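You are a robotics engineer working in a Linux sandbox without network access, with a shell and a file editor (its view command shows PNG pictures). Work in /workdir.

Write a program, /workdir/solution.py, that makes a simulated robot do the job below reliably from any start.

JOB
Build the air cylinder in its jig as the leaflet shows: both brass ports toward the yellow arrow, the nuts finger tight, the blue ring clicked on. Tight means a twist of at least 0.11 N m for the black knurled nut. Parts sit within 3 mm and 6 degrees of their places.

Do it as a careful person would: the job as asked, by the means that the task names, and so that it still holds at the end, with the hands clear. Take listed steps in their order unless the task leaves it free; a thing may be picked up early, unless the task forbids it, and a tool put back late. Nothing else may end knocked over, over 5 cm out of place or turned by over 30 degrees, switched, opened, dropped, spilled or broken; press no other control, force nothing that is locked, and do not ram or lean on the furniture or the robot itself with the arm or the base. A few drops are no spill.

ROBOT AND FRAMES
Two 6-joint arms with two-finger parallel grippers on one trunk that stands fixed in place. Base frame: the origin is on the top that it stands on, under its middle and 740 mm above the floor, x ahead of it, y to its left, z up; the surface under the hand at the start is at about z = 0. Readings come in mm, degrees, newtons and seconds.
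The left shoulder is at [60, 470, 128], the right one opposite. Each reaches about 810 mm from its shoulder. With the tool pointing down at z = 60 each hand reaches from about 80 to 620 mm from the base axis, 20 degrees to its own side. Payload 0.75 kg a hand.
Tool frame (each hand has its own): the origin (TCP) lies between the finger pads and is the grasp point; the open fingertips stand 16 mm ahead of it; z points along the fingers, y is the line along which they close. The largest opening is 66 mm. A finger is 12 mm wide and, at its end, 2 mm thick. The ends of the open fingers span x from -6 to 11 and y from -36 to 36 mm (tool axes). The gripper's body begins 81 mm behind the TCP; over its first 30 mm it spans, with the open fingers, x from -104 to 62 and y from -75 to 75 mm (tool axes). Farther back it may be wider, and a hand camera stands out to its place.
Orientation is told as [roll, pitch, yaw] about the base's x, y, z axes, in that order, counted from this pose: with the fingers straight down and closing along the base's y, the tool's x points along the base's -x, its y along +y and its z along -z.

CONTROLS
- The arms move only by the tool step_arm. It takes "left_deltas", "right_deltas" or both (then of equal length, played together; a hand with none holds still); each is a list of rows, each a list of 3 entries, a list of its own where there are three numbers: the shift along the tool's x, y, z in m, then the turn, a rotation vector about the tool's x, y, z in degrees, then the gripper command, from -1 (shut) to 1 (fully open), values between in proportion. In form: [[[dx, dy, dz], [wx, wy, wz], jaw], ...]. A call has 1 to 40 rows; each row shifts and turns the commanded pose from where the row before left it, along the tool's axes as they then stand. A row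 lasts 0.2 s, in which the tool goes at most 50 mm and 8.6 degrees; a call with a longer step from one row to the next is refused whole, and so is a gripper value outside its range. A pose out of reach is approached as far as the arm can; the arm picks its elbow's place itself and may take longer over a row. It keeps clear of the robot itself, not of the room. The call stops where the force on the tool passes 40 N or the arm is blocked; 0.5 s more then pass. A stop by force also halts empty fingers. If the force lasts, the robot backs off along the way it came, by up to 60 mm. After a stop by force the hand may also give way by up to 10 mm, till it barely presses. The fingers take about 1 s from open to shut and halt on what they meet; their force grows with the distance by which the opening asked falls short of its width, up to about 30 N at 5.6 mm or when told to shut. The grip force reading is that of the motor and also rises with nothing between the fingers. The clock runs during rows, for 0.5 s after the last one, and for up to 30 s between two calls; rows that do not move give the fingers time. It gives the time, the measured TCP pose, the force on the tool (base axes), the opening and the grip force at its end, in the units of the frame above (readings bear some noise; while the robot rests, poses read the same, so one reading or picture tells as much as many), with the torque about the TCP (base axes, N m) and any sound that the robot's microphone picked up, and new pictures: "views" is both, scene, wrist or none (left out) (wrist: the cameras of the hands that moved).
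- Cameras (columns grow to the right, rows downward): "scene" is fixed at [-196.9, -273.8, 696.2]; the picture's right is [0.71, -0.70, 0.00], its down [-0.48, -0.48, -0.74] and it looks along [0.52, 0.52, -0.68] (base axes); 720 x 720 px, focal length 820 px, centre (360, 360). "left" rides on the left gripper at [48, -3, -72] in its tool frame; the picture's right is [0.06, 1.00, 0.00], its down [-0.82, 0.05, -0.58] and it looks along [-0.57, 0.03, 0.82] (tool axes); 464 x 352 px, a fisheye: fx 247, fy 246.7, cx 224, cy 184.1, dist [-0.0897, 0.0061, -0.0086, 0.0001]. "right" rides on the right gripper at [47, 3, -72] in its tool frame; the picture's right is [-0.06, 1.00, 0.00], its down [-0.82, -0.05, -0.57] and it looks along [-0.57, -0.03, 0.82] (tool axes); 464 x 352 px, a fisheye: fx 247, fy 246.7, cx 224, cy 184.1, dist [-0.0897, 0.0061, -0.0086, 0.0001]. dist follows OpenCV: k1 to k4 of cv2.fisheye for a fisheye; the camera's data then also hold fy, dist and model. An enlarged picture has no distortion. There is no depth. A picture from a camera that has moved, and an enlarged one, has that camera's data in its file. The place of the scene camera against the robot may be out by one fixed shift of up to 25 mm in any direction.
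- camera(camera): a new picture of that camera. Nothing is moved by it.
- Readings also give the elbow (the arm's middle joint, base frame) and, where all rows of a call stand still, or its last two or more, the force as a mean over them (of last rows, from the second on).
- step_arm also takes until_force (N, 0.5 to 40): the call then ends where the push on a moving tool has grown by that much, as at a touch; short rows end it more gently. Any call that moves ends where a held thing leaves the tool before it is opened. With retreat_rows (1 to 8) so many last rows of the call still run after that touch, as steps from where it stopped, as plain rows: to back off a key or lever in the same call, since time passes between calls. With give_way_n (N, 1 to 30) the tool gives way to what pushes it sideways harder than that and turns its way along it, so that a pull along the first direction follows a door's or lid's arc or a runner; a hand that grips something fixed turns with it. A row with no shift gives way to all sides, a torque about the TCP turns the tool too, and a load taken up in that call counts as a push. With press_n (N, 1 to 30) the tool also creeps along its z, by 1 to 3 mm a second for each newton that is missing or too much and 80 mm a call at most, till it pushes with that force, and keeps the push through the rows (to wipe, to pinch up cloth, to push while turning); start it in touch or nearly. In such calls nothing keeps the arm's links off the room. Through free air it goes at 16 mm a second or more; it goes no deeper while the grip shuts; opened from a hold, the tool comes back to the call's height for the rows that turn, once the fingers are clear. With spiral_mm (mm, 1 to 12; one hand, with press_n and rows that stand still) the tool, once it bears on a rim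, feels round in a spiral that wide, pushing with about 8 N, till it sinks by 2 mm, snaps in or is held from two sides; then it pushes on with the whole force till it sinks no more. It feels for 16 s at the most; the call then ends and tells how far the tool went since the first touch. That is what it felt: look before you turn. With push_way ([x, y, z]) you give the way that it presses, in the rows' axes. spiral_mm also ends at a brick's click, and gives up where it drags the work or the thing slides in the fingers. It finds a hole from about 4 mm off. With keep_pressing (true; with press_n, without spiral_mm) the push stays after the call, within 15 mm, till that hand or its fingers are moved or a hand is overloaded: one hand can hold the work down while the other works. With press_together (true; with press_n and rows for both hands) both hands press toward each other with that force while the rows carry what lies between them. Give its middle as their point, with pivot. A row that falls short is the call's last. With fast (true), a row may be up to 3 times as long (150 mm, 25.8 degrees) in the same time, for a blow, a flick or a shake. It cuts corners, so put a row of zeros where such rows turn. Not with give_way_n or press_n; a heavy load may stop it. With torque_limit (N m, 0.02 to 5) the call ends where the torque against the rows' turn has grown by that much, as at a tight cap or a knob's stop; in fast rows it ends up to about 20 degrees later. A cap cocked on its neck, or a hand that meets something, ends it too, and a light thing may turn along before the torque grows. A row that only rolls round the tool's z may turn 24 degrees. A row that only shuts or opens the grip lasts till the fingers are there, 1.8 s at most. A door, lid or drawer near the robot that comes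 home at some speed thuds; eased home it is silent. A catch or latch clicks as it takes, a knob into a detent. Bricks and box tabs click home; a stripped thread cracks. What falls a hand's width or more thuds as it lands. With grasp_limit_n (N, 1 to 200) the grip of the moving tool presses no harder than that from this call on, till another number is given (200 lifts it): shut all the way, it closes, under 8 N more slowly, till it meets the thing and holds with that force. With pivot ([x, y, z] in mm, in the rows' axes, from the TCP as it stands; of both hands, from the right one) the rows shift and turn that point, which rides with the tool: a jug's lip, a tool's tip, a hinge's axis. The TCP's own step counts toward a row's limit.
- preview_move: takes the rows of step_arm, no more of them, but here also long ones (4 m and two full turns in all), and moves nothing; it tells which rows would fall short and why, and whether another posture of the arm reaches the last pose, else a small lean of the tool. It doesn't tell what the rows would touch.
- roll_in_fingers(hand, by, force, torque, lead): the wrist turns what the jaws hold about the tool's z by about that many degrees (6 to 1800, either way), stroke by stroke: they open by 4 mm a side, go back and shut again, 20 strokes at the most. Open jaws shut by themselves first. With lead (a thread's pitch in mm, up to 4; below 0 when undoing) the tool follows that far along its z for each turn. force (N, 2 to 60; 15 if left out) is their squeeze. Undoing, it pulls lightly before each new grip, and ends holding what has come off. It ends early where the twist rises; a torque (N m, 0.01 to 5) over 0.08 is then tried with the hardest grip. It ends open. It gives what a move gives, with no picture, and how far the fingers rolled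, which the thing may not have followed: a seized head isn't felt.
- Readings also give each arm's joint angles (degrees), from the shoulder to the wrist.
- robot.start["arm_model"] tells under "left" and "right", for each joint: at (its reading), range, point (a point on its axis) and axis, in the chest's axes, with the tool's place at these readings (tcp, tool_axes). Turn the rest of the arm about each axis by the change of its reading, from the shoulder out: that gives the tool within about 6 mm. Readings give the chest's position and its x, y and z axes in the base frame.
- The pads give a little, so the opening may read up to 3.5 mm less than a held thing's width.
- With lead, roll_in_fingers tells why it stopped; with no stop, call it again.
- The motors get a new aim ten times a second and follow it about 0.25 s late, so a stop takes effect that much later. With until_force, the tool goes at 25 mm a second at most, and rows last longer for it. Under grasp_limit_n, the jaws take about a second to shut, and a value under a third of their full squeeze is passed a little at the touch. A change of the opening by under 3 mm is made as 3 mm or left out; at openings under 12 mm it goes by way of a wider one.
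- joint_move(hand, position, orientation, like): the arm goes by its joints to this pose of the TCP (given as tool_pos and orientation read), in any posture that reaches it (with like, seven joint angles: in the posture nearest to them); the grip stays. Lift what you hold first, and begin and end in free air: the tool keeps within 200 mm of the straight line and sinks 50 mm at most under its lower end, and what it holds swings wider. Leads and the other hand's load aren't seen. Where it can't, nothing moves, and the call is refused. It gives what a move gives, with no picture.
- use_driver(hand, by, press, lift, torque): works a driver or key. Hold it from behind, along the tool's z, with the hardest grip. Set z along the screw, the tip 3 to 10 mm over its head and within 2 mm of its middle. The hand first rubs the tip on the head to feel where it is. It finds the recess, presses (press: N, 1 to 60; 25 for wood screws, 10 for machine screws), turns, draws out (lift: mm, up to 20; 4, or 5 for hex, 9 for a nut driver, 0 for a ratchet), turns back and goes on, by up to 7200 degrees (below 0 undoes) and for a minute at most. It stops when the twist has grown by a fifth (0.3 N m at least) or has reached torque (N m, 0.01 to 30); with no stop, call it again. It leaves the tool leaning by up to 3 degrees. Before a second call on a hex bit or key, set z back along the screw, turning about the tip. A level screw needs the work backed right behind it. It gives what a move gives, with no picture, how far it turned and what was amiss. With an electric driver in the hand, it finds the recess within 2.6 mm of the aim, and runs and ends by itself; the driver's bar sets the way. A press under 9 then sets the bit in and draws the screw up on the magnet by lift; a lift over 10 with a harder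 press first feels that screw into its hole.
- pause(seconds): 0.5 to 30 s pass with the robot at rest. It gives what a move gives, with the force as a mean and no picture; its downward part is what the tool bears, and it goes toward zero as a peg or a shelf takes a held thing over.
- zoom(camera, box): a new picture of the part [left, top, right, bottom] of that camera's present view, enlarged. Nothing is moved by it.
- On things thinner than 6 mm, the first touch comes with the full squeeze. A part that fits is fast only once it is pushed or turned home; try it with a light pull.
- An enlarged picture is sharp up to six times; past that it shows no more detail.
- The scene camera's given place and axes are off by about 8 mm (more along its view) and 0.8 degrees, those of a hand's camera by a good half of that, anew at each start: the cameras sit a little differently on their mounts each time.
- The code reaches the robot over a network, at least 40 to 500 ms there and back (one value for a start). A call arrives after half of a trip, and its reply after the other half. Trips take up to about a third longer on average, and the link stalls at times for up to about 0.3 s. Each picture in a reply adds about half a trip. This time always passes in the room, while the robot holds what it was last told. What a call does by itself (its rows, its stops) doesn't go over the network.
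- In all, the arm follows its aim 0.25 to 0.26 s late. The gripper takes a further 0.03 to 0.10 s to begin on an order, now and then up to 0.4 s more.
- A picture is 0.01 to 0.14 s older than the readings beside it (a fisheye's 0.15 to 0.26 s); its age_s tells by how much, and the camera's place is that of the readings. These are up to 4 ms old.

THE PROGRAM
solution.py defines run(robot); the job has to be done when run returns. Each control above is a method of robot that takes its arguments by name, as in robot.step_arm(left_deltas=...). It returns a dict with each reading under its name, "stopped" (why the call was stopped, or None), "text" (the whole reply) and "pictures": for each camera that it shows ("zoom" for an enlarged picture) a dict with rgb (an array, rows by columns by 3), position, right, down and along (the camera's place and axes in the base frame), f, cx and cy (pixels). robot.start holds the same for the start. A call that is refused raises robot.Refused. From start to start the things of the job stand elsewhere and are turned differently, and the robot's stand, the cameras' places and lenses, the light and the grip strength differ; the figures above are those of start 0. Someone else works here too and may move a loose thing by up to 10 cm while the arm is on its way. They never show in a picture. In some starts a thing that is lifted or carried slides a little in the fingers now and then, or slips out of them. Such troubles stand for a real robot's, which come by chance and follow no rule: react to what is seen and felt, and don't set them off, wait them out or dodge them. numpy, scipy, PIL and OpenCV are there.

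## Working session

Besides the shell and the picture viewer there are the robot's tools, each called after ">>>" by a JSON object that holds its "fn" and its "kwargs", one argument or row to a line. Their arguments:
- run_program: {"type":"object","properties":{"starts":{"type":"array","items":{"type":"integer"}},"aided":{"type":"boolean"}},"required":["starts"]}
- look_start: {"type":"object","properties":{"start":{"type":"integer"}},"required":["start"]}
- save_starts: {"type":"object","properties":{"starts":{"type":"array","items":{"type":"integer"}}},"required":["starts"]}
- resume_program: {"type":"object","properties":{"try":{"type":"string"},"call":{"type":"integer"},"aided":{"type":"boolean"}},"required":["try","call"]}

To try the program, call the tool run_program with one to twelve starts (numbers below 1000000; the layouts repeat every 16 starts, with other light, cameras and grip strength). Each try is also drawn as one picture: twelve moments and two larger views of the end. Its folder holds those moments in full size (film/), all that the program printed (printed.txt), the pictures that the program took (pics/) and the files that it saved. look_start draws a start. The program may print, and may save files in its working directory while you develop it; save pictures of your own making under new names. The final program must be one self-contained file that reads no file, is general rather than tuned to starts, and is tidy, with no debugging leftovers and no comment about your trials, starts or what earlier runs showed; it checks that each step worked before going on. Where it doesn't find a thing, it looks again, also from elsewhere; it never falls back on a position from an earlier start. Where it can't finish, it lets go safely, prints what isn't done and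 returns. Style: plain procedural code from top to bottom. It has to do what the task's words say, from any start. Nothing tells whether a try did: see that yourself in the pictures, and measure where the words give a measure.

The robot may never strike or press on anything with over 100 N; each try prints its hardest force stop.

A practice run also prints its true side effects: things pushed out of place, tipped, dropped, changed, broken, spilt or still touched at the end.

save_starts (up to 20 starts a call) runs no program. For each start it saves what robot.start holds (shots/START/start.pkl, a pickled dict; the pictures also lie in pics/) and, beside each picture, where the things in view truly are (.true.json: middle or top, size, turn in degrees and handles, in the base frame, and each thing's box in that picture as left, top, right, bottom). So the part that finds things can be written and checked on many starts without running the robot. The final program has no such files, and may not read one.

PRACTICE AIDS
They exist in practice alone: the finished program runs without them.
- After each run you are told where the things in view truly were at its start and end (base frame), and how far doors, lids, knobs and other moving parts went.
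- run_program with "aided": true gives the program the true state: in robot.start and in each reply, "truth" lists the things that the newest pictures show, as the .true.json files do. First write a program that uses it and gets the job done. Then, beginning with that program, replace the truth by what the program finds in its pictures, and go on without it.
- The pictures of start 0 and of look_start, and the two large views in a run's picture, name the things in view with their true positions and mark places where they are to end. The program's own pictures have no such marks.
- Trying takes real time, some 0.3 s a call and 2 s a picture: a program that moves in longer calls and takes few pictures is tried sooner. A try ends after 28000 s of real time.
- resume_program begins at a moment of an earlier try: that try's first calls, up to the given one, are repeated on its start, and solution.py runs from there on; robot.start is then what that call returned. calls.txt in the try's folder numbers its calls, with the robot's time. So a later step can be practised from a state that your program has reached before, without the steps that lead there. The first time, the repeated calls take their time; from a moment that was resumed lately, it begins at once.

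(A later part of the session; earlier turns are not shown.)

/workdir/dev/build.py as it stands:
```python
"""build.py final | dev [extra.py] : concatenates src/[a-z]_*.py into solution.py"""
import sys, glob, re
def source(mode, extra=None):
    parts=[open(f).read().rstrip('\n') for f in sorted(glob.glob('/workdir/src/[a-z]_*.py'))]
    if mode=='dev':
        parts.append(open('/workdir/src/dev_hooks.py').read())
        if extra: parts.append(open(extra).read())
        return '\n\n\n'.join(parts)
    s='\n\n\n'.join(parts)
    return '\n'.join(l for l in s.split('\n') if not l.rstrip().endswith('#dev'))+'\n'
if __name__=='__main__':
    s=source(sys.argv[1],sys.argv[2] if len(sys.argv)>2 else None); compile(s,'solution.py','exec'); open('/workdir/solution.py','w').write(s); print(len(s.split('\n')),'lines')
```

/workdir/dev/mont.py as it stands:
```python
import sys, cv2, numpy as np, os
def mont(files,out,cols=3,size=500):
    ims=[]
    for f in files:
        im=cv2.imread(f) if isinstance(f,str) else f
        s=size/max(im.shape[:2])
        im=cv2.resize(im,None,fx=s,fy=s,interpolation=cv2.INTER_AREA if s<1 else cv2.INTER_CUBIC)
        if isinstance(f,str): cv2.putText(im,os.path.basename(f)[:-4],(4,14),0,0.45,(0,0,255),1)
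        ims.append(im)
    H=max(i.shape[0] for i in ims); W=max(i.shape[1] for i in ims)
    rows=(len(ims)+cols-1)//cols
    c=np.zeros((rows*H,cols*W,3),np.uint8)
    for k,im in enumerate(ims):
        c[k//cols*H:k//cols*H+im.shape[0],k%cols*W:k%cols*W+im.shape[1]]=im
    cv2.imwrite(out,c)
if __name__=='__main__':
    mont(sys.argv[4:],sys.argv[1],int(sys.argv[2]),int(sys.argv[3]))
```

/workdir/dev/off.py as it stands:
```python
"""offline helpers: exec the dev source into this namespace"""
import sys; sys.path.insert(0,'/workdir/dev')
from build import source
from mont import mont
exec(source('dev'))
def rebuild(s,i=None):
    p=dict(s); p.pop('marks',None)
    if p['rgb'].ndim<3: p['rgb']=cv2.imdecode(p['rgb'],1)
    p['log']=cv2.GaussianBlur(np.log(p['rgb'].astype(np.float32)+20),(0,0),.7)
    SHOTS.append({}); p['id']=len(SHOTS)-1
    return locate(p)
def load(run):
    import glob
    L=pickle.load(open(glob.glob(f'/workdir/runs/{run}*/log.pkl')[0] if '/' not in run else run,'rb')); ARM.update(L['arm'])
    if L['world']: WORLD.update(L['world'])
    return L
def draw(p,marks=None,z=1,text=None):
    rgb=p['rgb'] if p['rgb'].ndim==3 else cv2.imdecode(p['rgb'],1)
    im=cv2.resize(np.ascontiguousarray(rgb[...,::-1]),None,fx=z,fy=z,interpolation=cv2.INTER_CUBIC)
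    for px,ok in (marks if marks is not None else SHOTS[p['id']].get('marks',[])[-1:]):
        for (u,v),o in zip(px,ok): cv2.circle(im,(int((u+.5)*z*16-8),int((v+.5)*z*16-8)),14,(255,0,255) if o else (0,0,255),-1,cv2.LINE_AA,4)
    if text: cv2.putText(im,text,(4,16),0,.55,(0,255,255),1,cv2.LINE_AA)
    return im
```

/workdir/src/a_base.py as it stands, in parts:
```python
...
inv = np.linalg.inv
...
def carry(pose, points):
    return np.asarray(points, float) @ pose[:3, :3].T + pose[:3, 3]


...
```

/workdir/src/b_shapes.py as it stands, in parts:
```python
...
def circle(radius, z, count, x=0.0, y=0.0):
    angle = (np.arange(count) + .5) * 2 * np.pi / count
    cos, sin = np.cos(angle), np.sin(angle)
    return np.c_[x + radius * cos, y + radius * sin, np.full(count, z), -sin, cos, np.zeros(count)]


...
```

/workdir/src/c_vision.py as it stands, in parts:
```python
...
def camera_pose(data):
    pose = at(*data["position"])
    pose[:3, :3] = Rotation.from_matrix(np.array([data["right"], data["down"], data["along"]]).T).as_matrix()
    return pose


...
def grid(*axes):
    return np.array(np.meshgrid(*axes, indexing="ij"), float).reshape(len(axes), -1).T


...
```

```bash
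cd /workdir && sed -n '/SNAP clear_jig8/,$p' runs/023_start8/log.txt | grep -v "travel\|SNAP" | awk '$1=="[586]"{f=1} f' | head -150 | cut -c1-165 | sed 's/  */ /g'
```

```text
[586] work 72 0.72 0.67 [-0.43 -0.93 0.05] [-0.1 0. 0.1]
[586] fitted front cap 72 0.94 [ 0.33 -0.25 -1.02] [-0.4 -0.6 0.1] (252, 35, 109, -90, 0)
[586] plan nut left lean 0 yaw -45
[600] sight nut 73 0.93 [0.2 0.4 0.8] [ 0. -0. 0.]
[606] settle left 2 [-0.24 0.43 0.63] 0.2
[610] sight nut 74 0.92 [-0.1 0.2 -1.1] [-0. -0. 0.]
[616] settle left 2 [ 0.65 -0.84 0.72] 0.24
[618] picked nut gap 14.4 in hand [1.1 0. 0.7] grip 33.1
[625] call left {} F [2.4, -1.7, -3.1] gap 14.4 [142.2 323.1 149.5] left joints allow a turn about the tool's z of: [170.0, -170.0] | the left upper arm leant on 
[625] TROUBLE insert nut | the left hand was stopped in row 11 (left hand): the arm was blocked (upper arm on something outside); the commanded pose is now the measu
[625] TRUTH [('cap', 252, 35, 70, -90, 0), ('barrel', 254, 35, 66, 133, 0), ('piston', 254, 35, 101, -147, 0), ('cap', 252, 35, 109, -90, 0), ('nut', 254, 443, 8,
[634] in hand nut 75 0.92 0.89 [-0.29 -0.01 1.33] [-0.2 2.4 -0. ] gap 14.4
[652] plan nut left lean 0 yaw -45
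[658] sight nut 76 0.93 [-2.5 1.9 -0.3] [-0. 0. -0.]
[661] settle left 1 [ 0.08 -0.27 1.1 ] 0.26
[664] sight nut 77 0.96 [-0.3 0.4 -0.2] [-0. -0. 0.]
[674] settle left 3 [ 0.1 0.42 -0.44] 0.43
[676] picked nut gap 14.4 in hand [-0.3 0. -0.4] grip 32.9
[690] in hand nut 78 0.69 0.73 [-0.97 0. 1.8 ] [-0.3 0.5 0. ] gap 14.4
[690] work 78 0.71 0.73 [ 0.55 0.05 -0.14] [0.1 0.1 0.1]
[690] held nut 130.0 [-0.82 0.07 -3.84] [1.8 0.5 0.2] Fz -0.7
[700] settle left 3 [-0.08 0.45 -0.55] 0.12
[702] in hand nut 79 0.74 0.74 [-0.26 0.05 0.75] [-0.1 1.1 -0. ] gap 14.4
[702] work 79 0.73 0.73 [-0.08 0.03 0.16] [0.1 0.1 0. ]
[702] held nut 124.0 [ 0.69 -0.4 -0.69] [ 0.7 0.5 -0. ] Fz 0.5
[707] in hand nut 80 0.67 0.73 [-0.35 0.02 -0.04] [-0.2 -0.2 0. ] gap 14.4
[707] work 80 0.73 0.7 [ 0.04 1.23 -0.33] [ 0.1 -0.2 0.1]
[707] held nut 118.0 [ 0.46 -1.24 -1.24] [-0.2 -0.1 -0.2] Fz -1.5
[720] work 81 0.81 0.81 [ 0.32 -0.56 -0.28] [-0.2 0.1 -0.4]
[720] fitted nut 81 0.77 [-0.22 -0.08 6.98] [ 0. -0.1 -0. ] (275, 13, 136, -9, 0)
[736] settle left 4 [-1.03 0.23 -0.13] 0.23
[763] work 82 0.81 0.83 [-0.62 -0.67 0.74] [-0.2 0. -0.3]
[763] fitted nut 82 0.79 [ 0.01 -0.16 3.37] [ 0.1 -0. 0. ] (276, 13, 135, -163, 0)
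[767] settle left 0 [ 0.36 -0.78 -0.6 ] 0.18
[795] work 83 0.79 0.79 [ 0.07 -1.68 -0.02] [-0.3 0. -0.4]
[795] fitted nut 83 0.83 [0.06 0.11 2. ] [-0.1 0. 0. ] (276, 13, 133, -19, 0)
[801] settle left 1 [ 0.07 -0.46 1.09] 0.33
[828] work 84 0.76 0.76 [-0.21 0.78 -0.03] [0.2 0. 0.3]
[828] fitted nut 84 0.85 [0.06 0.21 0.41] [-0.1 0. 0. ] (276, 13, 132, 176, 0)
[833] plan nut left lean 0 yaw -45
[842] sight nut 85 0.9 [-0.5 -0.3 0.2] [-0. 0. -0.]
[846] settle left 1 [ 0.09 -0.54 0.62] 0.45
[850] sight nut 86 0.99 [-0.2 0. -0.2] [-0. -0. 0.]
[856] settle left 2 [-0.07 0.03 -0.11] 0.18
[858] picked nut gap 14.8 in hand [-0.1 0. -0.1] grip 32.8
[873] in hand nut 87 0.86 0.91 [-0.55 -0.02 0.74] [ 0. -0.4 0. ] gap 14.8
[873] work 87 0.73 0.74 [ 0.57 -0.77 0.68] [ 0.1 -0. 0. ]
[873] held nut 130.0 [ 1.48 -0.84 3.43] [-0.2 -0.7 -0.1] Fz 0.7
[877] settle left 1 [ 0.16 1.27 -0.48] 0.24
[880] in hand nut 88 0.8 0.77 [-0.08 0.02 0.21] [-0.1 0. 0. ] gap 14.8
[880] work 88 0.74 0.74 [-0.07 -0.17 -0.35] [ 0. -0. 0.1]
[880] held nut 124.0 [ 0.54 -0.03 -2.55] [ 0.3 0.1 -0.1] Fz 0.0
[884] in hand nut 89 0.81 0.88 [ 0.14 0.01 -0.27] [-0. -0.4 0. ] gap 14.8
[884] work 89 0.69 0.69 [-0.12 0.2 0.09] [ 0. -0. -0.3]
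[884] held nut 118.0 [ 0.22 -0.05 -1.92] [-0.3 -0.3 0.3] Fz -2.9
[896] work 90 0.8 0.79 [-0.13 0.56 -0.15] [0.1 0.1 0.3]
[896] fitted nut 90 0.78 [-0.07 0.04 3.72] [-0. -0.1 -0. ] (231, 58, 136, -151, 0)
[905] settle left 1 [ 0.91 0.11 -0.54] 0.27
[932] work 91 0.79 0.8 [-1.36 -0.77 -0.33] [ 0.1 -0.3 -1.4]
[932] fitted nut 91 0.85 [0.11 0.35 4.06] [-0.1 0.1 0. ] (231, 58, 134, 18, 0)
[941] settle left 2 [-0.02 0.4 -0.22] 0.16
[969] work 92 0.79 0.79 [ 0.01 -0.29 0.07] [ 0.1 -0.1 -0.3]
[969] fitted nut 92 0.78 [0.1 0.35 2.91] [-0.1 0. 0. ] (232, 58, 133, -169, 0)
[973] settle left 0 [0.09 0.56 0.92] 0.16
[1000] work 93 0.8 0.8 [ 0.05 0.45 -0.11] [ 0.1 0. -0.2]
[1000] fitted nut 93 0.81 [0.07 0.37 1.04] [-0.2 0. 0. ] (232, 58, 131, -5, 0)
[1004] settle left 0 [-0.61 0.35 -0.42] 0.14
[1024] work 94 0.77 0.77 [ 0.14 -0.11 0.36] [-0. 0.1 0.1]
[1024] fitted nut 94 0.7 [ 0.08 0.34 -0.29] [-0.2 0. -0. ] (232, 58, 130, -41, 0)
[1029] plan nut right lean 0 yaw 45
[1044] sight nut 95 0.86 [ 0.3 -0.2 -2.4] [ 0. 0. -0.]
[1050] settle right 2 [ 0.12 -0.88 -1.32] 0.3
[1054] sight nut 96 0.96 [ 0.1 -0. 0.1] [ 0. -0. -0.]
[1062] settle right 3 [-0.69 -0.37 -0.06] 0.17
[1064] picked nut gap 14.8 in hand [-0.7 0. -0.1] grip 33.2
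[1077] in hand nut 97 0.85 0.85 [ 0.57 -0.14 0.7 ] [-0. -0.8 -0. ] gap 14.8
[1077] work 97 0.62 0.57 [-0.72 -0.09 -0.38] [ 0.3 -0.2 -1. ]
[1077] held nut 130.0 [-1.9 2.44 0.88] [ 0.1 -0.1 1.4] Fz 1.2
[1086] settle right 3 [ 1.35 -1.13 0.78] 0.18
[1086] in hand nut 98 0.89 0.89 [-0.18 0.01 0.3 ] [ 0. 0.2 -0. ] gap 14.8
[1086] work 98 0.66 0.66 [ 0.04 0.13 -0.51] [ 0.2 -0. -0.3]
[1086] held nut 130.0 [ 1.56 -1.26 1.08] [-0.5 0.1 0.3] Fz 0.0
[1090] in hand nut 99 0.84 0.85 [-0.14 -0.08 0.37] [ 0.1 0.2 -0. ] gap 14.8
[1090] work 99 0.66 0.66 [ 0.01 -0.16 0. ] [-0. 0. -0.1]
[1090] held nut 124.0 [ 2.07 0.03 -0.22] [-0.2 0. -0.2] Fz 0.9
[1097] settle right 2 [ 0.69 -0.33 -1.11] 0.35
[1100] in hand nut 100 0.87 0.88 [ 0.05 0.04 -0.49] [0.1 0.9 0. ] gap 14.8
[1100] work 100 0.71 0.64 [ 0.13 -0.29 -0.08] [ 0.1 -0.1 0.3]
[1100] held nut 118.0 [ 0.47 1.3 -1.32] [-0.2 0.4 -0.2] Fz 0.9
[1113] work 101 0.6 0.67 [0.35 1.08 0.64] [-0.2 0.2 1.6]
[1113] fitted nut 101 0.79 [0.05 0.26 4.59] [-0. 0. -0.] (231, 13, 136, 120, 0)
[1132] settle right 5 [-0.37 -1.38 -0.58] 0.47
[1159] work 102 0.59 0.59 [-0.14 0.17 -0.21] [-0. 0.1 -1.1]
[1159] fitted nut 102 0.82 [-0.15 0.21 3.98] [-0.1 -0.1 -0. ] (230, 13, 134, -43, 0)
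[1164] settle right 0 [-0.15 -0.86 -0.94] 0.18
[1191] work 103 0.63 0.66 [ 0.17 -0.41 -0.29] [-0.1 -0.1 -0.9]
[1191] fitted nut 103 0.93 [0.08 0.13 2.52] [-0. 0. 0.] (231, 14, 133, 152, 0)
[1195] settle right 0 [ 0.23 0.11 -0.93] 0.15
[1222] work 104 0.59 0.6 [ 0.1 -0.21 0.14] [-0.1 -0. 0.1]
[1222] fitted nut 104 0.91 [-0.04 0.11 0.79] [-0. -0.1 -0. ] (230, 14, 131, -93, 0)
[1226] settle right 0 [ 0.56 0.24 -1.01] 0.16
[1241] work 105 0.6 0.61 [ 0.55 0.55 -0.05] [0. 0. 0.3]
[1241] fitted nut 105 0.86 [-0.08 0.06 -0.17] [-0.1 -0. 0. ] (231, 14, 130, -11, 0)
[1246] plan nut left lean 0 yaw -135
[1258] sight nut 106 0.92 [-1. -0.4 0.2] [ 0. -0. 0.]
[1265] settle left 2 [-1.51 0.62 -0.89] 0.44
[1268] sight nut 107 0.95 [-0.1 0.2 -0.5] [-0. -0. -0.]
[1274] settle left 2 [-0.32 -0.23 1.04] 0.2
[1276] picked nut gap 14.4 in hand [-0.2 0. 1. ] grip 33.5
[1291] in hand nut 108 0.83 0.8 [-0.16 0.07 0.59] [0.1 3.1 0. ] gap 14.4
[1291] work 108 0.71 0.66 [ 1.09 -0.41 0.42] [-0. 0.1 -1.3]
[1291] held nut 130.0 [ 4.11 3.39 -1.94] [ 3.5 -2.4 1.7] Fz -1.6
[1304] settle left 3 [0.02 0.9 0.67] 0.06
[1304] in hand nut 109 0.85 0.87 [-0.17 0.07 0.34] [ 0. -0.1 -0. ] gap 14.4
[1304] work 109 0.65 0.65 [-0. 0.2 0.01] [ 0.1 0.1 -0.1]
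[1304] held nut 130.0 [-0.12 0.56 0.31] [-0.2 -0. 0.1] Fz -0.7
[1308] in hand nut 110 0.87 0.84 [-0.13 0. 0.46] [-0. 0.2 -0. ] gap 14.4
[1308] work 110 0.67 0.67 [ 0.25 -0.19 0.24] [-0.1 0.1 -0.1]
[1308] held nut 124.0 [-0.3 0.49 0.29] [-0.2 -0.4 0.2] Fz 0.7
[1313] in hand nut 111 0.87 0.84 [ 0.09 0.02 -0.26] [ 0.1 -0. 0. ] gap 14.4
[1313] work 111 0.63 0.63 [ 0.3 0.01 -0.16] [-0.1 0. 0.6]
[1313] held nut 118.0 [-2.19 0.13 -0.11] [-0.2 0.1 -0.7] Fz -1.7
[1325] work 112 0.67 0.67 [-0. 0.01 0. ] [ 0.3 -0.1 0.8]
[1325] fitted nut 112 0.84 [-0.12 0.24 5.37] [-0.1 -0. -0. ] (276, 57, 136, 176, 0)
[1336] settle left 2 [-0.7 0.85 1.77] 0.12
[1364] work 113 0.73 0.73 [-0.89 0.05 -0.18] [ 0.1 -0. -1. ]
[1364] fitted nut 113 0.91 [-0.25 0.07 2.34] [-0. -0.2 0. ] (276, 57, 134, -27, 0)
[1368] settle left 0 [0.06 0.45 0.55] 0.2
[1395] work 114 0.7 0.7 [0.1 0.05 0.12] [ 0. -0.1 0. ]
[1395] fitted nut 114 0.88 [-0.19 0.06 0.59] [-0. -0.1 -0. ] (276, 57, 133, 132, 0)
[1401] settle left 1 [-0.31 0.75 -0.38] 0.06
[1412] work 115 0.75 0.75 [-0.19 0.21 -0. ] [ 0.1 -0.1 0.2]
[1412] fitted nut 115 0.95 [-0.15 0.06 0.13] [-0. -0.1 -0. ] (276, 57, 132, -103, 0)
[1424] work 116 0.65 0.65 [0.11 0.1 0.24] [-0.2 -0. -0.3]
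[1424] fitted nut 116 0.83 [ 0.01 -0.04 0.3 ] [ 0. -0. 0.] (275, 13, 132, 175, 0)
[1428] settle left 1 [ 0.93 -0.58 0.9 ] 0.14
[1435] settle left 1 [-0.57 0.58 0.39] 0.1
[1444] stroke 23 [0.06, 0.07, 0.05, 0.05, 0.08, 0.04] gap 23.2 grip 0.1
[1446] work 117 0.7 0.7 [0.41 0.15 0.63] [ 0. -0.1 -0.1]
[1446] fitted nut 117 0.84 [ 0.05 -0.05 0.31] [0. 0. 0.] (275, 13, 132, 175, 0)
[1452] settle left 0 [-0.57 0.4 -0.47] 0.17
[1460] stroke 0 [0.08, 0.08, 0.07, 0.08, 0.09, 0.05] gap 14.4 grip 33.1
[1462] work 118 0.71 0.71 [-0.03 0.23 -0.11] [ 0. -0.1 0.2]
[1462] fitted nut 118 0.78 [ 0.06 -0.03 0.07] [0. 0. 0.] (276, 13, 131, 128, 0)
[1476] settle left 3 [ 0.1 1.04 -1.34] 0.09
[1485] stroke 0 [0.1, 0.07, 0.07, 0.07, 0.08, 0.08] gap 14.8 grip 33.2
[1487] work 119 0.65 0.65 [ 0.03 -0.3 -0.07] [-0.1 -0.1 0.1]
[1487] fitted nut 119 0.81 [ 0.02 -0.03 -0.02] [-0. 0. 0.] (276, 13, 131, 79, 0)
[1498] settle left 2 [ 0.33 -0.05 -0.87] 0.47
[1507] stroke 0 [0.1, 0.08, 0.08, 0.1, 0.07, 0.07] gap 14.8 grip 32.9
```

```bash
cd /workdir && export OMP_NUM_THREADS=1 && cat > dev/shots.py <<'EOF'
"""shots.py run id... [-n] : montage of logged shots with the marks of each fit kept (last of each pair)"""
import sys
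exec(open('/workdir/dev/off.py').read())
ims=[]; nomarks='-n' in sys.argv
for a in sys.argv[1:]:
    if a=='-n': continue
    if '_' in a: L=load(a+'/' if False else f'/workdir/runs/{a}/log.pkl'); continue
    i=int(a); s=L['shots'][i]; m=s.get('marks',[])
    ims.append(draw(s,[] if nomarks else [m[0],m[-1]] if m else [],text=f"{i} {s.get('tag')}"))
cols=min(4,len(ims)) if len(ims)>6 else min(len(ims),3) if len(ims)!=4 else 2
while len(ims)%cols: ims.append(np.zeros_like(ims[0]))
cv2.imwrite('/workdir/dev/out.png',np.vstack([np.hstack(ims[k:k+cols]) for k in range(0,len(ims),cols)]))
EOF
python3 dev/shots.py 023_start8 81 84 90 101 113 115
```

```text
(no output)
```

View /workdir/dev/out.png

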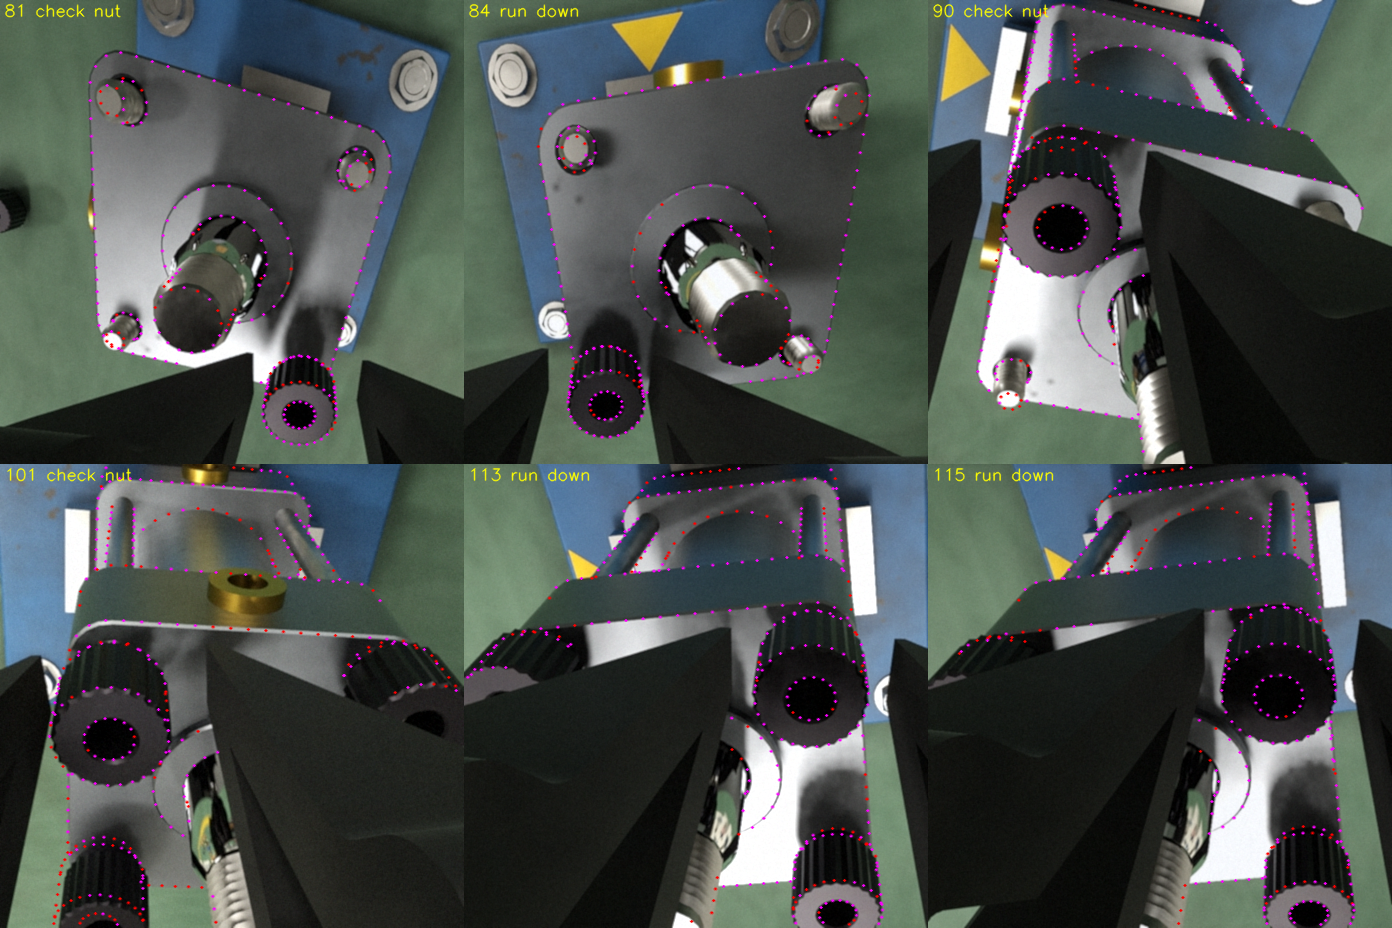

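```bash
cd /workdir && awk '$1=="[1507]"{f=1} f' runs/023_start8/log.txt | grep -E "stroke|TROUBLE|SNAP" | sed 's/  */ /g; s/stroke //; s/0\.//g; s/ grip.*//' | tr '\n' ' ' | cut -c1-3000; echo; awk '$1=="[2589]"{f=1} f' runs/023_start8/log.txt | grep -v "travel\|settle\| work" | sed 's/  */ /g' | awk '$2=="press"{printf "%s/%s ", $3, $NF; next} {print}' | cut -c1-330; grep "upper arm" runs/023_start8/log.txt | head -1; grep -B3 "upper arm" runs/023_start8/log.txt | head -3
```

```text
[1507] 0 [1, 08, 08, 1, 07, 07] gap 14.8 [1526] 0 [05, 09, 05, 08, 08, 08] gap 14.8 [1543] 0 [05, 07, 04, 07, 07, 09] gap 14.8 [1563] 0 [1, 07, 08, 06, 08, 11] gap 14.8 [1582] 0 [08, 03, 07, 06, 04, 08] gap 14.8 [1598] 0 [07, 04, 07, 07, 08, 04] gap 14.8 [1620] 0 [05, 05, 08, 04, 11, 03] gap 14.8 [1640] 0 [05, 05, 07, 01, 06, 04] gap 14.8 [1662] 0 [09, 05, 06, 06, 07, 09] gap 14.8 [1681] 0 [06, 03, 05, 1, 11, 13] gap 14.8 [1700] 0 [13, 19, 24, 17, 12, 16] gap 14.4 [1719] 0 [16, 15, 25, 14, 11, 17] gap 14.4 [1744] 0 [17, 16, 2, 19, 11, 2] gap 14.8 [1760] 0 [17, 17, 25, 18, 09, 16] gap 14.8 [1766] SNAP fasten4 call 606 [1789] 23 [03, 01, 07, 03, 04, 04] gap 22.8 [1808] 0 [06, 11, 13, 16, 15, 18] gap 14.8 [1827] 0 [17, 16, 23, 13, 14, 16] gap 14.4 [1852] 0 [15, 18, 16, 21, 11, 21] gap 14.4 [1868] 0 [15, 14, 2, 18, 11, 16] gap 14.8 [1873] SNAP fasten5 call 665 [1914] 23 [01, 03, 06, 06, 06, 05] gap 23.2 [1938] 0 [09, 08, 04, 05, 06, 08] gap 14.8 [1957] 0 [07, 02, 06, 1, 07, 04] gap 14.8 [1974] 0 [06, 04, 04, 06, 05, 08] gap 14.8 [2001] 0 [08, 09, 1, 16, 18, 17] gap 14.4 [2020] 0 [16, 18, 23, 23, 15, 13] gap 14.8 [2036] 0 [12, 15, 17, 24, 16, 14] gap 14.8 [2064] 0 [12, 16, 17, 19, 14, 16] gap 14.8 [2069] SNAP fasten6 call 767 [2108] 23 [07, 06, 09, 06, 06, 05] gap 22.4 [2128] 0 [06, 08, 08, 1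, 06, 13] gap 14.8 [2147] 0 [09, 09, 05, 05, 09, 11] gap 14.8 [2169] 0 [07, 07, 04, 08, 08, 09] gap 14.8 [2191] 0 [07, 06, 05, 09, 03, 07] gap 14.8 [2219] 0 [1, 09, 11, 08, 1, 06] gap 14.8 [2244] 0 [05, 09, 07, 05, 1, 1] gap 14.8 [2261] 0 [1, 1, 08, 05, 09, 07] gap 14.8 [2277] 0 [09, 09, 09, 08, 04, 09] gap 14.8 [2302] 0 [11, 08, 1, 04, 08, 06] gap 14.8 [2323] 0 [04, 12, 06, 06, 05, 08] gap 14.8 [2348] 0 [06, 04, 06, 12, 08, 06] gap 14.8 [2375] 0 [09, 07, 08, 07, 05, 08] gap 14.8 [2392] 0 [08, 09, 09, 12, 03, 12] gap 14.8 [2411] 0 [11, 06, 06, 08, 08, 03] gap 14.4 [2443] 0 [06, 01, 08, 04, 05, 09] gap 14.4 [2462] 0 [08, 09, 09, 09, 09, 07] gap 14.4 [2464] TROUBLE tighten | a nut does not get tight | call 977 [2498] 23 [02, 07, 02, 01, 02, 0] gap 22.4 [2523] 0 [07, 09, 09, 06, 08, 13] gap 14.4 [2542] 0 [13, 16, 18, 25, 28, 17] gap 14.8 [2564] 0 [16, 18, 18, 17, 19, 2] gap 14.8 [2584] 0 [11, 15, 19, 14, 24, 21] gap 14.8 [2589] SNAP fasten7 call 1042 [2819] TROUBLE click | the ring does not click on | call 1149 [2957] SNAP fasten8 call 1221 

[2589] SNAP fasten7 call 1042
[2589] plan ring right lean 10 yaw 90
[2604] sight ring 168 0.96 [ 0.3 -0.5 -0.1] [-0.1 0. -0. ]
[2611] sight ring 169 0.99 [ 0.2 -0.5 -0.2] [-0.1 -0. 0. ]
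[2620] picked ring gap 24.8 in hand [ 0.2 0. -0.7] grip 32.6
[2632] in hand ring 170 0.44 0.93 [ 1.41 -0.12 2.6 ] [0.1 1.3 0. ] gap 24.8
[2632] held ring 162.0 [-4.38 1.36 -5.89] [-2.3 0.3 2.3] Fz -2.5
[2650] in hand ring 171 0.96 0.96 [ 0.02 -0.08 -0.04] [ 0.2 0.3 -0. ] gap 24.8
[2650] held ring 162.0 [ 0.74 0.32 -0.73] [ 0.2 -0.2 -0. ] Fz 1.6
[2654] in hand ring 172 0.9 0.9 [-0.02 -0.04 0.06] [ 0.1 0.1 -0. ] gap 24.8
[2654] held ring 156.0 [ 0.57 -0.39 -1.23] [-0.1 -0.2 -0. ] Fz -1.5
[2659] in hand ring 173 0.92 0.92 [0.04 0.04 0.05] [0. 0.2 0. ] gap 24.8
[2659] held ring 136.0 [ 0.54 0.03 -2.18] [-0.1 0.1 0.2] Fz 0.4
[2664] in hand ring 174 0.84 0.84 [ 0.14 0.01 -0.18] [-0. 0.3 -0. ] gap 24.8
[2664] held ring 116.0 [ 0.57 -0.92 0.25] [ 0.2 -0. -0.2] Fz 1.3
[2673] fitted ring 175 0.68 [ 0.23 -0.03 0.3 ] [-0. 0.1 -0. ] (254, 35, 131, 66, 0)
[2680] fitted ring 176 0.82 [ 0.19 -0.11 1.1 ] [0. 0. 0.] (254, 35, 131, 66, 0)
[2699] fitted ring 177 0.67 [ 0.2 -0. 0.22] [-0. 0.1 -0. ] (254, 35, 131, 66, 0)
3.5/-3.1] 6.5/-3.1] 10.2/-3.1] 10.6/-3.1] 13.5/-3.1] 15.0/-3.1] 17.2/-3.2] 18.4/-3.7] 20.4/-3.5] 24.4/-3.6] 27.5/-3.4] [2739] fitted ring 178 0.86 [ 0.39 -0.06 0.92] [ 0. 0.1 -0. ] (254, 35, 130, 66, 0)
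[2743] fitted ring 179 0.84 [ 0.38 -0.04 0.46] [ 0. 0.1 -0. ] (254, 35, 130, 66, 0)
0.9/-3.6] 5.1/-4.4] 6.2/-4.4] 8.2/-4.4] 10.2/-4.4] 10.7/-4.3] 13.7/-4.3] 15.3/-4.2] 18.7/-3.9] 21.6/-3.9] 24.9/-3.9] 28.2/-3.7] 31.4/-3.6] [2779] fitted ring 180 0.88 [ 0.41 -0.05 0.58] [ 0. 0.1 -0. ] (254, 35, 130, 67, 0)
[2784] fitted ring 181 0.88 [ 0.4 -0.06 0.76] [ 0. 0.1 -0. ] (254, 35, 130, 67, 0)
1.0/-2.2] 5.7/-4.5] 7.6/-4.4] 9.4/-4.4] 12.1/-4.3] 14.6/-4.3] 17.1/-3.9] 17.9/-3.8] 22.0/-3.9] 24.5/-3.9] 26.6/-3.6] 30.5/-3.6] 31.0/-3.5] 36.6/-3.1] [2819] fitted ring 182 0.87 [ 0.38 -0.04 0.87] [0. 0.1 0. ] (254, 36, 130, 67, 0)
[2819] TROUBLE click | the ring does not click on | call 1149
[2819] TRUTH [('cap', 252, 35, 70, -90, 0), ('barrel', 254, 35, 66, 135, 0), ('piston', 254, 35, 101, -141, 0), ('cap', 253, 36, 109, -90, 0), ('nut', 276, 57, 130, 156, 0), ('nut', 231, 13, 130, 161, 0), ('nut', 275, 13, 130, -54, 0), ('nut', 232, 57, 130, -98, 0), ('ring', 254, 36, 130, 67, 0)]
[2835] fitted ring 183 0.71 [ 0.32 -0.08 1.25] [-0. 0.1 -0. ] (254, 36, 130, 67, 0)
[2841] fitted ring 184 0.83 [ 0.32 -0.05 0.41] [-0. 0.1 0. ] (254, 36, 130, 67, 0)
1.8/-4.2] 5.3/-4.9] 7.9/-4.8] 8.6/-4.7] 10.9/-4.7] 13.6/-4.7] 15.1/-4.6] 16.9/-4.6] 20.0/-4.2] 20.9/-4.1] 26.2/-3.9] [2877] fitted ring 185 0.84 [ 0.38 -0.03 0.46] [-0. 0.1 0. ] (254, 36, 130, 67, 0)
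[2881] fitted ring 186 0.88 [ 0.39 -0.04 0.66] [ 0. 0.1 -0. ] (254, 36, 130, 67, 0)
6.6/-4.8] 6.8/-4.8] 10.1/-4.8] 11.4/-4.6] 13.3/-4.6] 15.3/-4.5] 17.6/-4.5] 20.5/-4.4] 22.1/-4.4] 27.1/-4.3] 29.8/-4.1] [2915] fitted ring 187 0.83 [ 0.35 -0.02 0.68] [-0. 0.1 0. ] (254, 36, 130, 67, 0)
[2919] fitted ring 188 0.84 [ 0.32 -0.04 0.53] [-0. 0.1 0. ] (254, 36, 130, 67, 0)
4.7/-4.3] 6.7/-4.3] 8.5/-4.3] 11.2/-4.3] 12.9/-4.2] 14.6/-4.3] 17.3/-4.3] 19.4/-4.1] 22.3/-4.1] 26.7/-4.1] 28.7/-3.9] 33.2/-3.8] [2952] fitted ring 189 0.54 [ 0.05 -0.01 -0.77] [ 0. 0. -0.] (254, 36, 130, 67, 0)
[2957] SNAP fasten8 call 1221
[2971] END [] cpu 163
[2971] TRUTH [('cap', 252, 35, 70, -90, 0), ('barrel', 254, 35, 66, 135, 0), ('piston', 254, 35, 101, -141, 0), ('cap', 253, 36, 109, -90, 0), ('nut', 276, 57, 130, 156, 0), ('nut', 232, 13, 130, 161, 0), ('nut', 276, 13, 130, -54, 0), ('nut', 232, 57, 130, -98, 0), ('ring', 254, 36, 130, 67, 0)]
[625]    call left {} F [2.4, -1.7, -3.1] gap 14.4 [142.2 323.1 149.5] left joints allow a turn about the tool's z of: [170.0, -170.0] | the left upper arm leant on something, up to 48 N | hardest press of base, trunk or arm so far: 48 N | stops so far: 1 | stopped in row 11 (left hand): the arm was blocked (upper arm on something outside); the commanded pose is now the measured one
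[616]    settle left 2 [ 0.65 -0.84  0.72] 0.24
[618] picked nut gap 14.4 in hand [1.1 0.  0.7] grip 33.1
[621]    travel left [276.  11. 165.] top 208.0 room 28.1
```

```bash
cd /workdir && export OMP_NUM_THREADS=1 && cat > /tmp/t.py <<'EOF'
exec(open('/workdir/dev/off.py').read())
ims=[]
for s in (0,3,6,8):
    r=pickle.load(open(f'shots/{s}/start.pkl','rb')); p=r['pictures']['scene']; C=camera_pose(p)
    if s==0:
        for u,v in ((373,148),(200,228),(100,275),(440,190)):
            d=C[:3,:3]@[(u-p['cx'])/p['f'],(v-p['cy'])/p['f'],1]; print((u,v),(C[:3,3]-d*C[2,3]/d[2]).round())
    im=np.ascontiguousarray(np.asarray(p['rgb'])[...,::-1])
    for y,c in ((600,(0,0,255)),(650,(0,255,255)),(700,(255,0,0))):
        pts=carry(inv(C),grid(np.arange(0,700,10),[y],[0])); px=pts[:,:2]/pts[:,2:]*p['f']+[p['cx'],p['cy']]
        for u,v in px: cv2.circle(im,(int(u),int(v)),1,c,-1)
    ims.append(im[:400,:560])
cv2.imwrite('/workdir/dev/out.png',np.vstack([np.hstack(ims[:2]),np.hstack(ims[2:])]))
EOF
python3 /tmp/t.py; grep -h -o "hardest press[^|]*" runs/*/log.txt | sort | uniq -c
```

```text
(373, 148) [743. 640.   0.]
(200, 228) [376. 650.   0.]
(100, 275) [203. 652.   0.]
(440, 190) [719. 465.   0.]
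      1 hardest press of base, trunk or arm so far: 48 N 
```

View /workdir/dev/out.png

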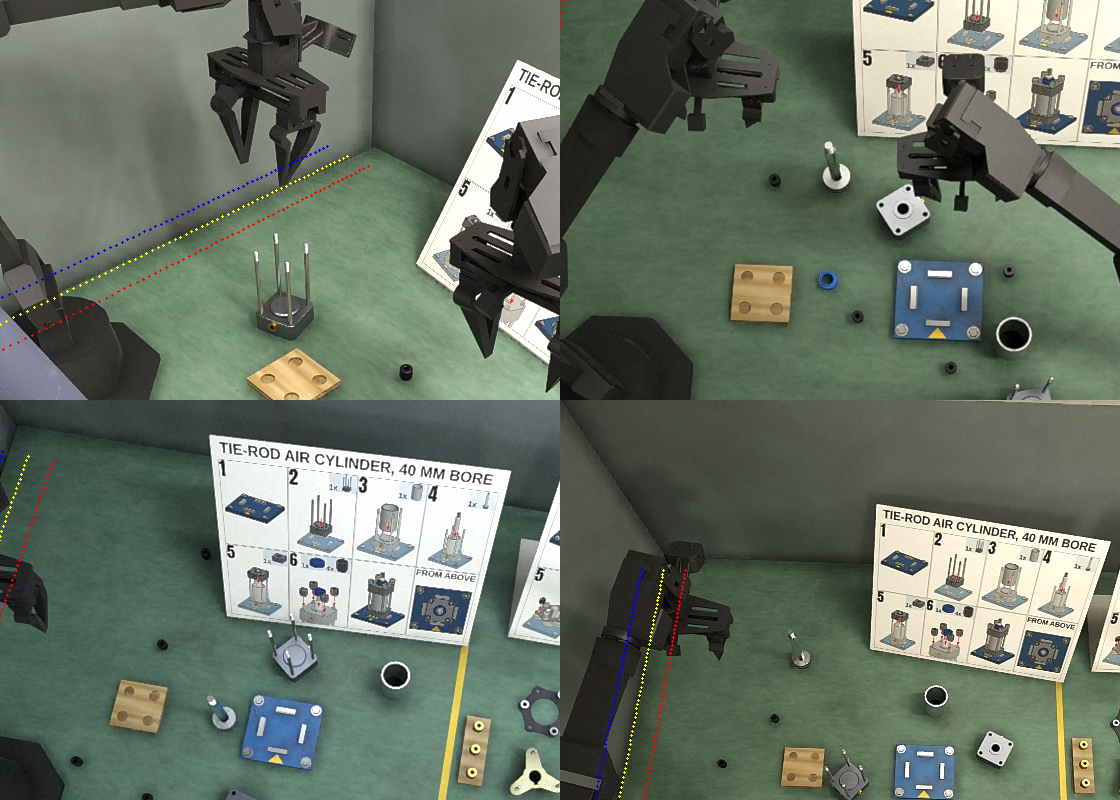

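```bash
cd /workdir && c() { sed 's/  */ /g; s/\[ /[/g; s/ \]/]/g' | cut -c1-${1:-170}; }; echo == 5; sed -n '/SNAP survey/,$p' runs/023_start5/log.txt | grep -v "SNAP\|settle\|hunt\|port" | head -62 | c 200
```

```text
== 5
[122] relay nut left lean 0 [260. 180.]
[122] travel right [260. -400. 240.] top 245.0 room 78.8
[160] travel left [315. 111. 51.] top 158.0 room 56.0
[166] sight nut 41 0.0 [1.3 2.3 0.1] [0. 0. 0.]
[166] TROUBLE pick nut | the nut is not where it was | call 68
[166] TRUTH [('cap', 305, 418, 60, -106, 0), ('barrel', 426, 3, 32, 33, 0), ('piston', 245, -69, 62, 10, 0), ('cap', 347, -116, 16, -36, 0), ('nut', 319, 112, 8, 29, 0), ('nut', 445, 216, 8, 88, 0), (
[174] travel left [317. 43. 250.] top 158.0 room 88.9
[179] travel left [317. 173. 250.] top 247.0 room 115.0
[184] found [('nut', 317, 113, True)] lost []
[184] plan end cap left lean 0 yaw 0
[189] travel left [285. 425. 155.] top 202.0 room 23.5
[194] sight end cap 48 0.9 [-0.2 0.2 1.] [0.2 -0.2 0.]
[199] sight end cap 49 0.94 [-0.8 0.3 0.2] [0.3 -0.1 -0.]
[204] picked end cap gap 49.1 in hand [0.6 0. 0.3] grip 25.0
[207] travel left [233. 37. 105.] top 125.0 room 36.3
[214] in hand end cap 50 0.92 0.92 [1.15 0.19 0.45] [-0.1 0.6 0.2] gap 49.1
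[214] work 50 0.96 0.96 [-0.59 0.14 -0.3] [0.1 -0. 0.1]
[214] held end cap 18 [1.14 5.98 -1.47] [1.5 0.2 -0.2] Fz -2.8
[222] in hand end cap 51 0.93 0.93 [0.26 -0.04 0.06] [0. 0.3 0.1] gap 49.1
[222] work 51 0.98 0.98 [-0.08 -0.06 0.1] [0.1 -0.1 0.]
[222] held end cap 18 [-1.17 -0.01 0.3] [0.2 0.3 0.] Fz -5.4
[226] in hand end cap 52 0.93 0.93 [0.08 -0.03 -0.] [0. 0.1 0.] gap 49.1
[226] work 52 0.96 0.96 [0.1 -0.1 0.09] [0. -0.1 -0.]
[226] held end cap 12 [0.15 -0.23 2.21] [-0.1 0. -0.] Fz -3.4
[230] in hand end cap 53 0.91 0.91 [0.05 -0.01 0.08] [0. 0.1 0.] gap 49.1
[230] work 53 0.97 0.97 [-0.22 0.15 -0.31] [0. -0. 0.1]
[230] held end cap 0 [1.61 -2.08 6.82] [-0.7 -0.3 -0.1] Fz -0.3
[237] in hand end cap 54 0.9 0.9 [0.34 0.29 -0.1] [-0.2 0.3 -0.] gap 49.1
[237] work 54 0.96 0.96 [-0.03 0.28 -0.19] [0. 0.1 -0.]
[237] held end cap 0 [1.36 -1.47 6.47] [-0.6 -0.4 0.3] Fz 4.1
[245] in hand end cap 55 0.92 0.92 [0.16 0.25 -1.32] [-0.2 -0.1 -0.2] gap 49.3
[245] work 55 0.96 0.96 [0.07 -0.26 0.01] [0. 0.1 0.1]
[245] held end cap 0 [1.1 -0.96 6.28] [-0.3 -0.6 0.2] Fz 3.8
[245] TROUBLE insert end cap | the end cap is caught on its way down | call 102
[245] TRUTH [('cap', 252, 34, 75, -90, 0), ('barrel', 426, 3, 32, 33, 0), ('piston', 245, -69, 62, 10, 0), ('cap', 347, -116, 16, -36, 0), ('nut', 319, 112, 8, 29, 0), ('nut', 445, 216, 8, 88, 0), ('n
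[249] travel left [92. 90. 95.] top 118.0 room 30.4
[254] in hand end cap 56 0.78 0.78 [3.93 -0.4 2.05] [0.3 3.6 0.8] gap 49.1
[270] plan end cap left lean 0 yaw 0
[272] travel left [93. 85. 155.] top 173.0 room 35.7
[275] sight end cap 57 0.9 [0.4 0.3 0.] [0.1 -0.1 -0.2]
[282] sight end cap 58 0.91 [-0.5 0.2 -0.2] [0.2 -0.1 0.]
[294] picked end cap gap 49.1 in hand [0.2 0. 0.4] grip 25.2
[297] travel left [233. 37. 105.] top 123.0 room 31.7
[302] in hand end cap 59 0.92 0.92 [-0.21 0.17 0.06] [-0.2 -0.2 0.3] gap 49.1
[302] work 59 0.98 0.98 [-0.39 0.02 -0.35] [0. -0. 0.1]
[302] held end cap 18 [-0.44 -1.47 5.42] [-0. 0.3 -0.5] Fz -2.4
[312] in hand end cap 60 0.92 0.92 [0.15 -0.02 0.06] [0. 0.1 -0.1] gap 49.1
[312] work 60 0.97 0.97 [-0.58 0.16 0.12] [0.1 -0.1 -0.]
[312] held end cap 12 [-0.16 2.82 -0.63] [0.3 0.4 -0.] Fz -4.1
[328] in hand end cap 61 0.92 0.92 [0.23 -0.83 -0.26] [0.8 0.2 0.] gap 49.3
[328] work 61 0.92 0.92 [0.18 0.18 -0.26] [0.1 0. 0.]
[328] held end cap 0 [0.97 -7.36 6.71] [-2.1 -0.2 0.] Fz 0.7
[336] in hand end cap 62 0.92 0.92 [0.04 -1.05 -0.79] [1.1 0. -0.1] gap 49.5
[336] work 62 0.94 0.94 [0.31 -0.2 0.08] [0. -0. 0.]
[336] held end cap 0 [0.79 -7.43 6.58] [-2.6 -0.5 0.3] Fz 3.2
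[343] in hand end cap 63 0.93 0.93 [0.17 0.12 -0.64] [0. 0. -0.3] gap 49.5
[343] work 63 0.96 0.95 [-0.34 0.14 -0.05] [0. 0. -0.]
[343] held end cap 0 [1.39 -8.67 6.82] [-2.1 -0.6 0.3] Fz 6.2
[343] TROUBLE insert end cap | the end cap is caught on its way down | call 143
[343] TRUTH [('cap', 252, 29, 76, -90, 2), ('barrel', 426, 3, 32, 33, 0), ('piston', 245, -69, 62, 10, 0), ('cap', 347, -116, 16, -36, 0), ('nut', 319, 112, 8, 29, 0), ('nut', 445, 216, 8, 88, 0), ('n
[347] travel left [91. 89. 95.] top 116.0 room 28.3
[350] call left {} F [1.1, -1.1, 0.0] gap 0.0 [215.8 35.2 118.7] left joints allow a turn about the tool's z of: [240.0, -100.0] | stopped in row 5 (left hand): the held thing left the tool; the comma
```

```bash
cd /workdir && c() { sed 's/  */ /g; s/\[ /[/g; s/ \]/]/g' | cut -c1-${1:-170}; }; grep settle runs/023_start5/log.txt | c; for s in 0 1 5 6 8 9 10 11 12 13; do echo $s $(grep -h picked runs/023_start$s/log.txt | awk '{print $NF}' | head -3) "settle tries:" $(grep settle runs/023_start$s/log.txt | awk '{printf "%s", $4}' | cut -c1-60); done; cat dev/exp3.py | head -70
```

```text
[194] settle left 0 [0.04 -1.09 1.63] 0.5
[202] settle left 1 [0.64 -0.05 0.35] 0.28
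[222] settle left 2 [-0.99 -0.03 0.47] 0.29
[278] settle left 1 [-0.43 -0.55 2.57] 0.28
[292] settle left 4 [0.27 0.2 0.39] 0.4
[310] settle left 2 [-1.38 1.07 -1.8] 0.52
[325] settle left 5 [0.26 -0.71 1.07] 0.13
0 30.1 30.0 29.9 settle tries: 0222342664236211542602351121112
1 25.9 25.8 26.1 settle tries: 235144261321561423116110012231603212121635
5 25.0 25.2 settle tries: 0121425
6 32.9 33.0 32.8 settle tries: 4422125131126321131104021
8 33.3 32.9 33.0 settle tries: 143426421536132332213340112112002332500022320111032101102121
9 33.3 32.9 33.1 settle tries: 3212216261314121121211211212
10 33.2 32.7 32.9 settle tries: 122626144412162133412011
11 22.1 21.8 22.6 settle tries: 0123232112213122122111111
12 33.2 33.2 32.4 settle tries: 122215022113432262131220233111121
13 27.4 27.9 28.2 settle tries: 243423441212436142211131111
import numpy as np
from scipy.spatial.transform import Rotation as Rot
R0=np.diag([-1.,1,-1])
def pose(r,h):
    T=np.eye(4); T[:3,:3]=Rot.from_euler('xyz',r[h+'_orientation'],degrees=True).as_matrix()@R0; T[:3,3]=r[h+'_tool_pos']; return T
def Rz(a):
    c,s=np.cos(a),np.sin(a); return np.array([[c,-s,0],[s,c,0],[0,0,1]])
def Ry(a):
    c,s=np.cos(a),np.sin(a); return np.array([[c,0,s],[0,1,0],[-s,0,c]])
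SH={'left':np.array([60,470,128.1]),'right':np.array([60,-470,128.1])}
LT=199.9
def fk(h,q):
    A=Rz(q[0])@Ry(q[1]); B=A@Ry(q[2]); R=B@Rz(q[3])@Ry(q[4])@Rz(q[5])
    T=np.eye(4); T[:3,:3]=R; T[:3,3]=SH[h]+A@[59.55,0,300]+B@[0,0,300]+R@[0,0,LT]; return T
def ik(h,T,near=None):
    w=T[:3,3]-LT*T[:3,2]-SH[h]; q0=np.arctan2(w[1],w[0]); r=np.hypot(w[0],w[1]); d=np.hypot(r,w[2]); L=np.hypot(59.55,300); b=np.arctan2(59.55,300)
    c=(d*d-L*L-300**2)/(2*L*300)
    if abs(c)>1: return None
    e=np.arccos(c); q1=np.arctan2(r,w[2])-np.arctan2(300*np.sin(e),L+300*np.cos(e))-b; q2=e+b
    M=(Rz(q0)@Ry(q1+q2)).T@T[:3,:3]
    q=np.array([q0,q1,q2,np.arctan2(M[1,2],M[0,2]),np.arccos(M[2,2]),np.arctan2(M[2,1],-M[2,0])])
    return q
def qread(r,h):
    q=np.radians(r[h+'_joint angles'])[[0,1,3,4,5,6]]
    return q*([-1,1,1,-1,1,-1] if h=='left' else 1)
import pickle
def mk(p,rpy=(0,0,0)):
    T=np.eye(4); T[:3,:3]=Rot.from_euler('xyz',rpy,degrees=True).as_matrix()@R0; T[:3,3]=p; return T
def diff(A,B): return np.r_[A[:3,3]-B[:3,3],Rot.from_matrix(A[:3,:3]@B[:3,:3].T).as_rotvec()]
def jac(h,q): T=fk(h,q); return np.array([diff(fk(h,q+e*1e-5),T)/1e-5 for e in np.eye(6)]).T
def qest(r,h):
    q=qread(r,h); w=1/np.r_[[.12]*3,[np.radians(.045)]*3]; s=np.radians(.04)
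    return q+np.linalg.lstsq(np.vstack([jac(h,q)*w[:,None],np.eye(6)/s]),np.r_[diff(pose(r,h),fk(h,q))*w,np.zeros(6)],rcond=None)[0]
BAND=np.radians([.27,.7,.6,.32,.27,.27])
def run(robot):
    H=('left','right'); cmd={h:pose(robot.start,h) for h in H}; qm={}; OUT=[]
    def play(paths):
        n=max(len(p) for p in paths.values()); kw={}
        for h,P in paths.items():
            rows=[]
            for q in P+[P[-1]]*(n-len(P)):
                T=fk(h,q); D=np.linalg.inv(cmd[h])@T; cmd[h]=T
                rows.append([list(D[:3,3]/1000),list(Rot.from_matrix(D[:3,:3]).as_rotvec(degrees=True)),1])
            kw[h+'_deltas']=rows
        r=robot.step_arm(**kw)
        for h in H: qm[h]=qest(r,h)
        if r['stopped']: print(r['stopped'])
    def lin(a,b,n): return [a+(b-a)*k/n for k in range(1,n+1)]
    rng=np.random.default_rng(int(robot.start['left_tool_pos'][0]))
    home={'left':np.array([280,100,200.]),'right':np.array([300,-130,200.])}
    play({h:lin(ik(h,cmd[h]),ik(h,mk(home[h])),25) for h in H})
    pats={'d1':[1.6,-1.4,1.2,-1,.8,-.6,.4,0],'d2':[1.3,1.3,-1.1,-1.1,.9,.9,-.7,-.7,.5,.5,0],'d3':[2.6,-2.4,2.1,-1.8,1.5,-1.2,.9,-.6,.3,0],'d4':[1.2,-1.2,1.2,-1.2,1,-1,.6,0]}
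    for trial in range(20):
        kind=['A','d1','d2','d3','d4'][trial%5]
        tq={h:ik(h,mk(home[h]+rng.uniform(-25,25,3),(0,0,rng.uniform(-20,20)))) for h in H}
        for it in range(6):
            P={}
            for h in H:
                c=ik(h,cmd[h]); e=tq[h]-qm[h]
                if it==0: 
                    P[h]=lin(c,tq[h],6); side={} if h=='left' else side; side[h]=np.sign(e); c=tq[h]
                    if kind!='A': P[h]+=[c+a*BAND for a in pats[kind]]
                elif kind=='A':
                    e=e*(np.abs(e)>np.radians(.05)); flip=(np.sign(e)!=side[h])&(e!=0)
                    P[h]=lin(c,c+e+flip*np.sign(e)*BAND*1.5,2); side[h]=np.where(e!=0,np.sign(e),side[h])
                else: P[h]=[c+e*(1 if it==1 else .7)+a*BAND for a in pats[kind]]
            play(P)
            for h in H: OUT.append((kind,trial,it,h,qm[h]-tq[h],diff(fk(h,qm[h]),fk(h,tq[h])),ik(h,cmd[h])-qm[h]))
    pickle.dump(OUT,open('log.pkl','wb'))
```

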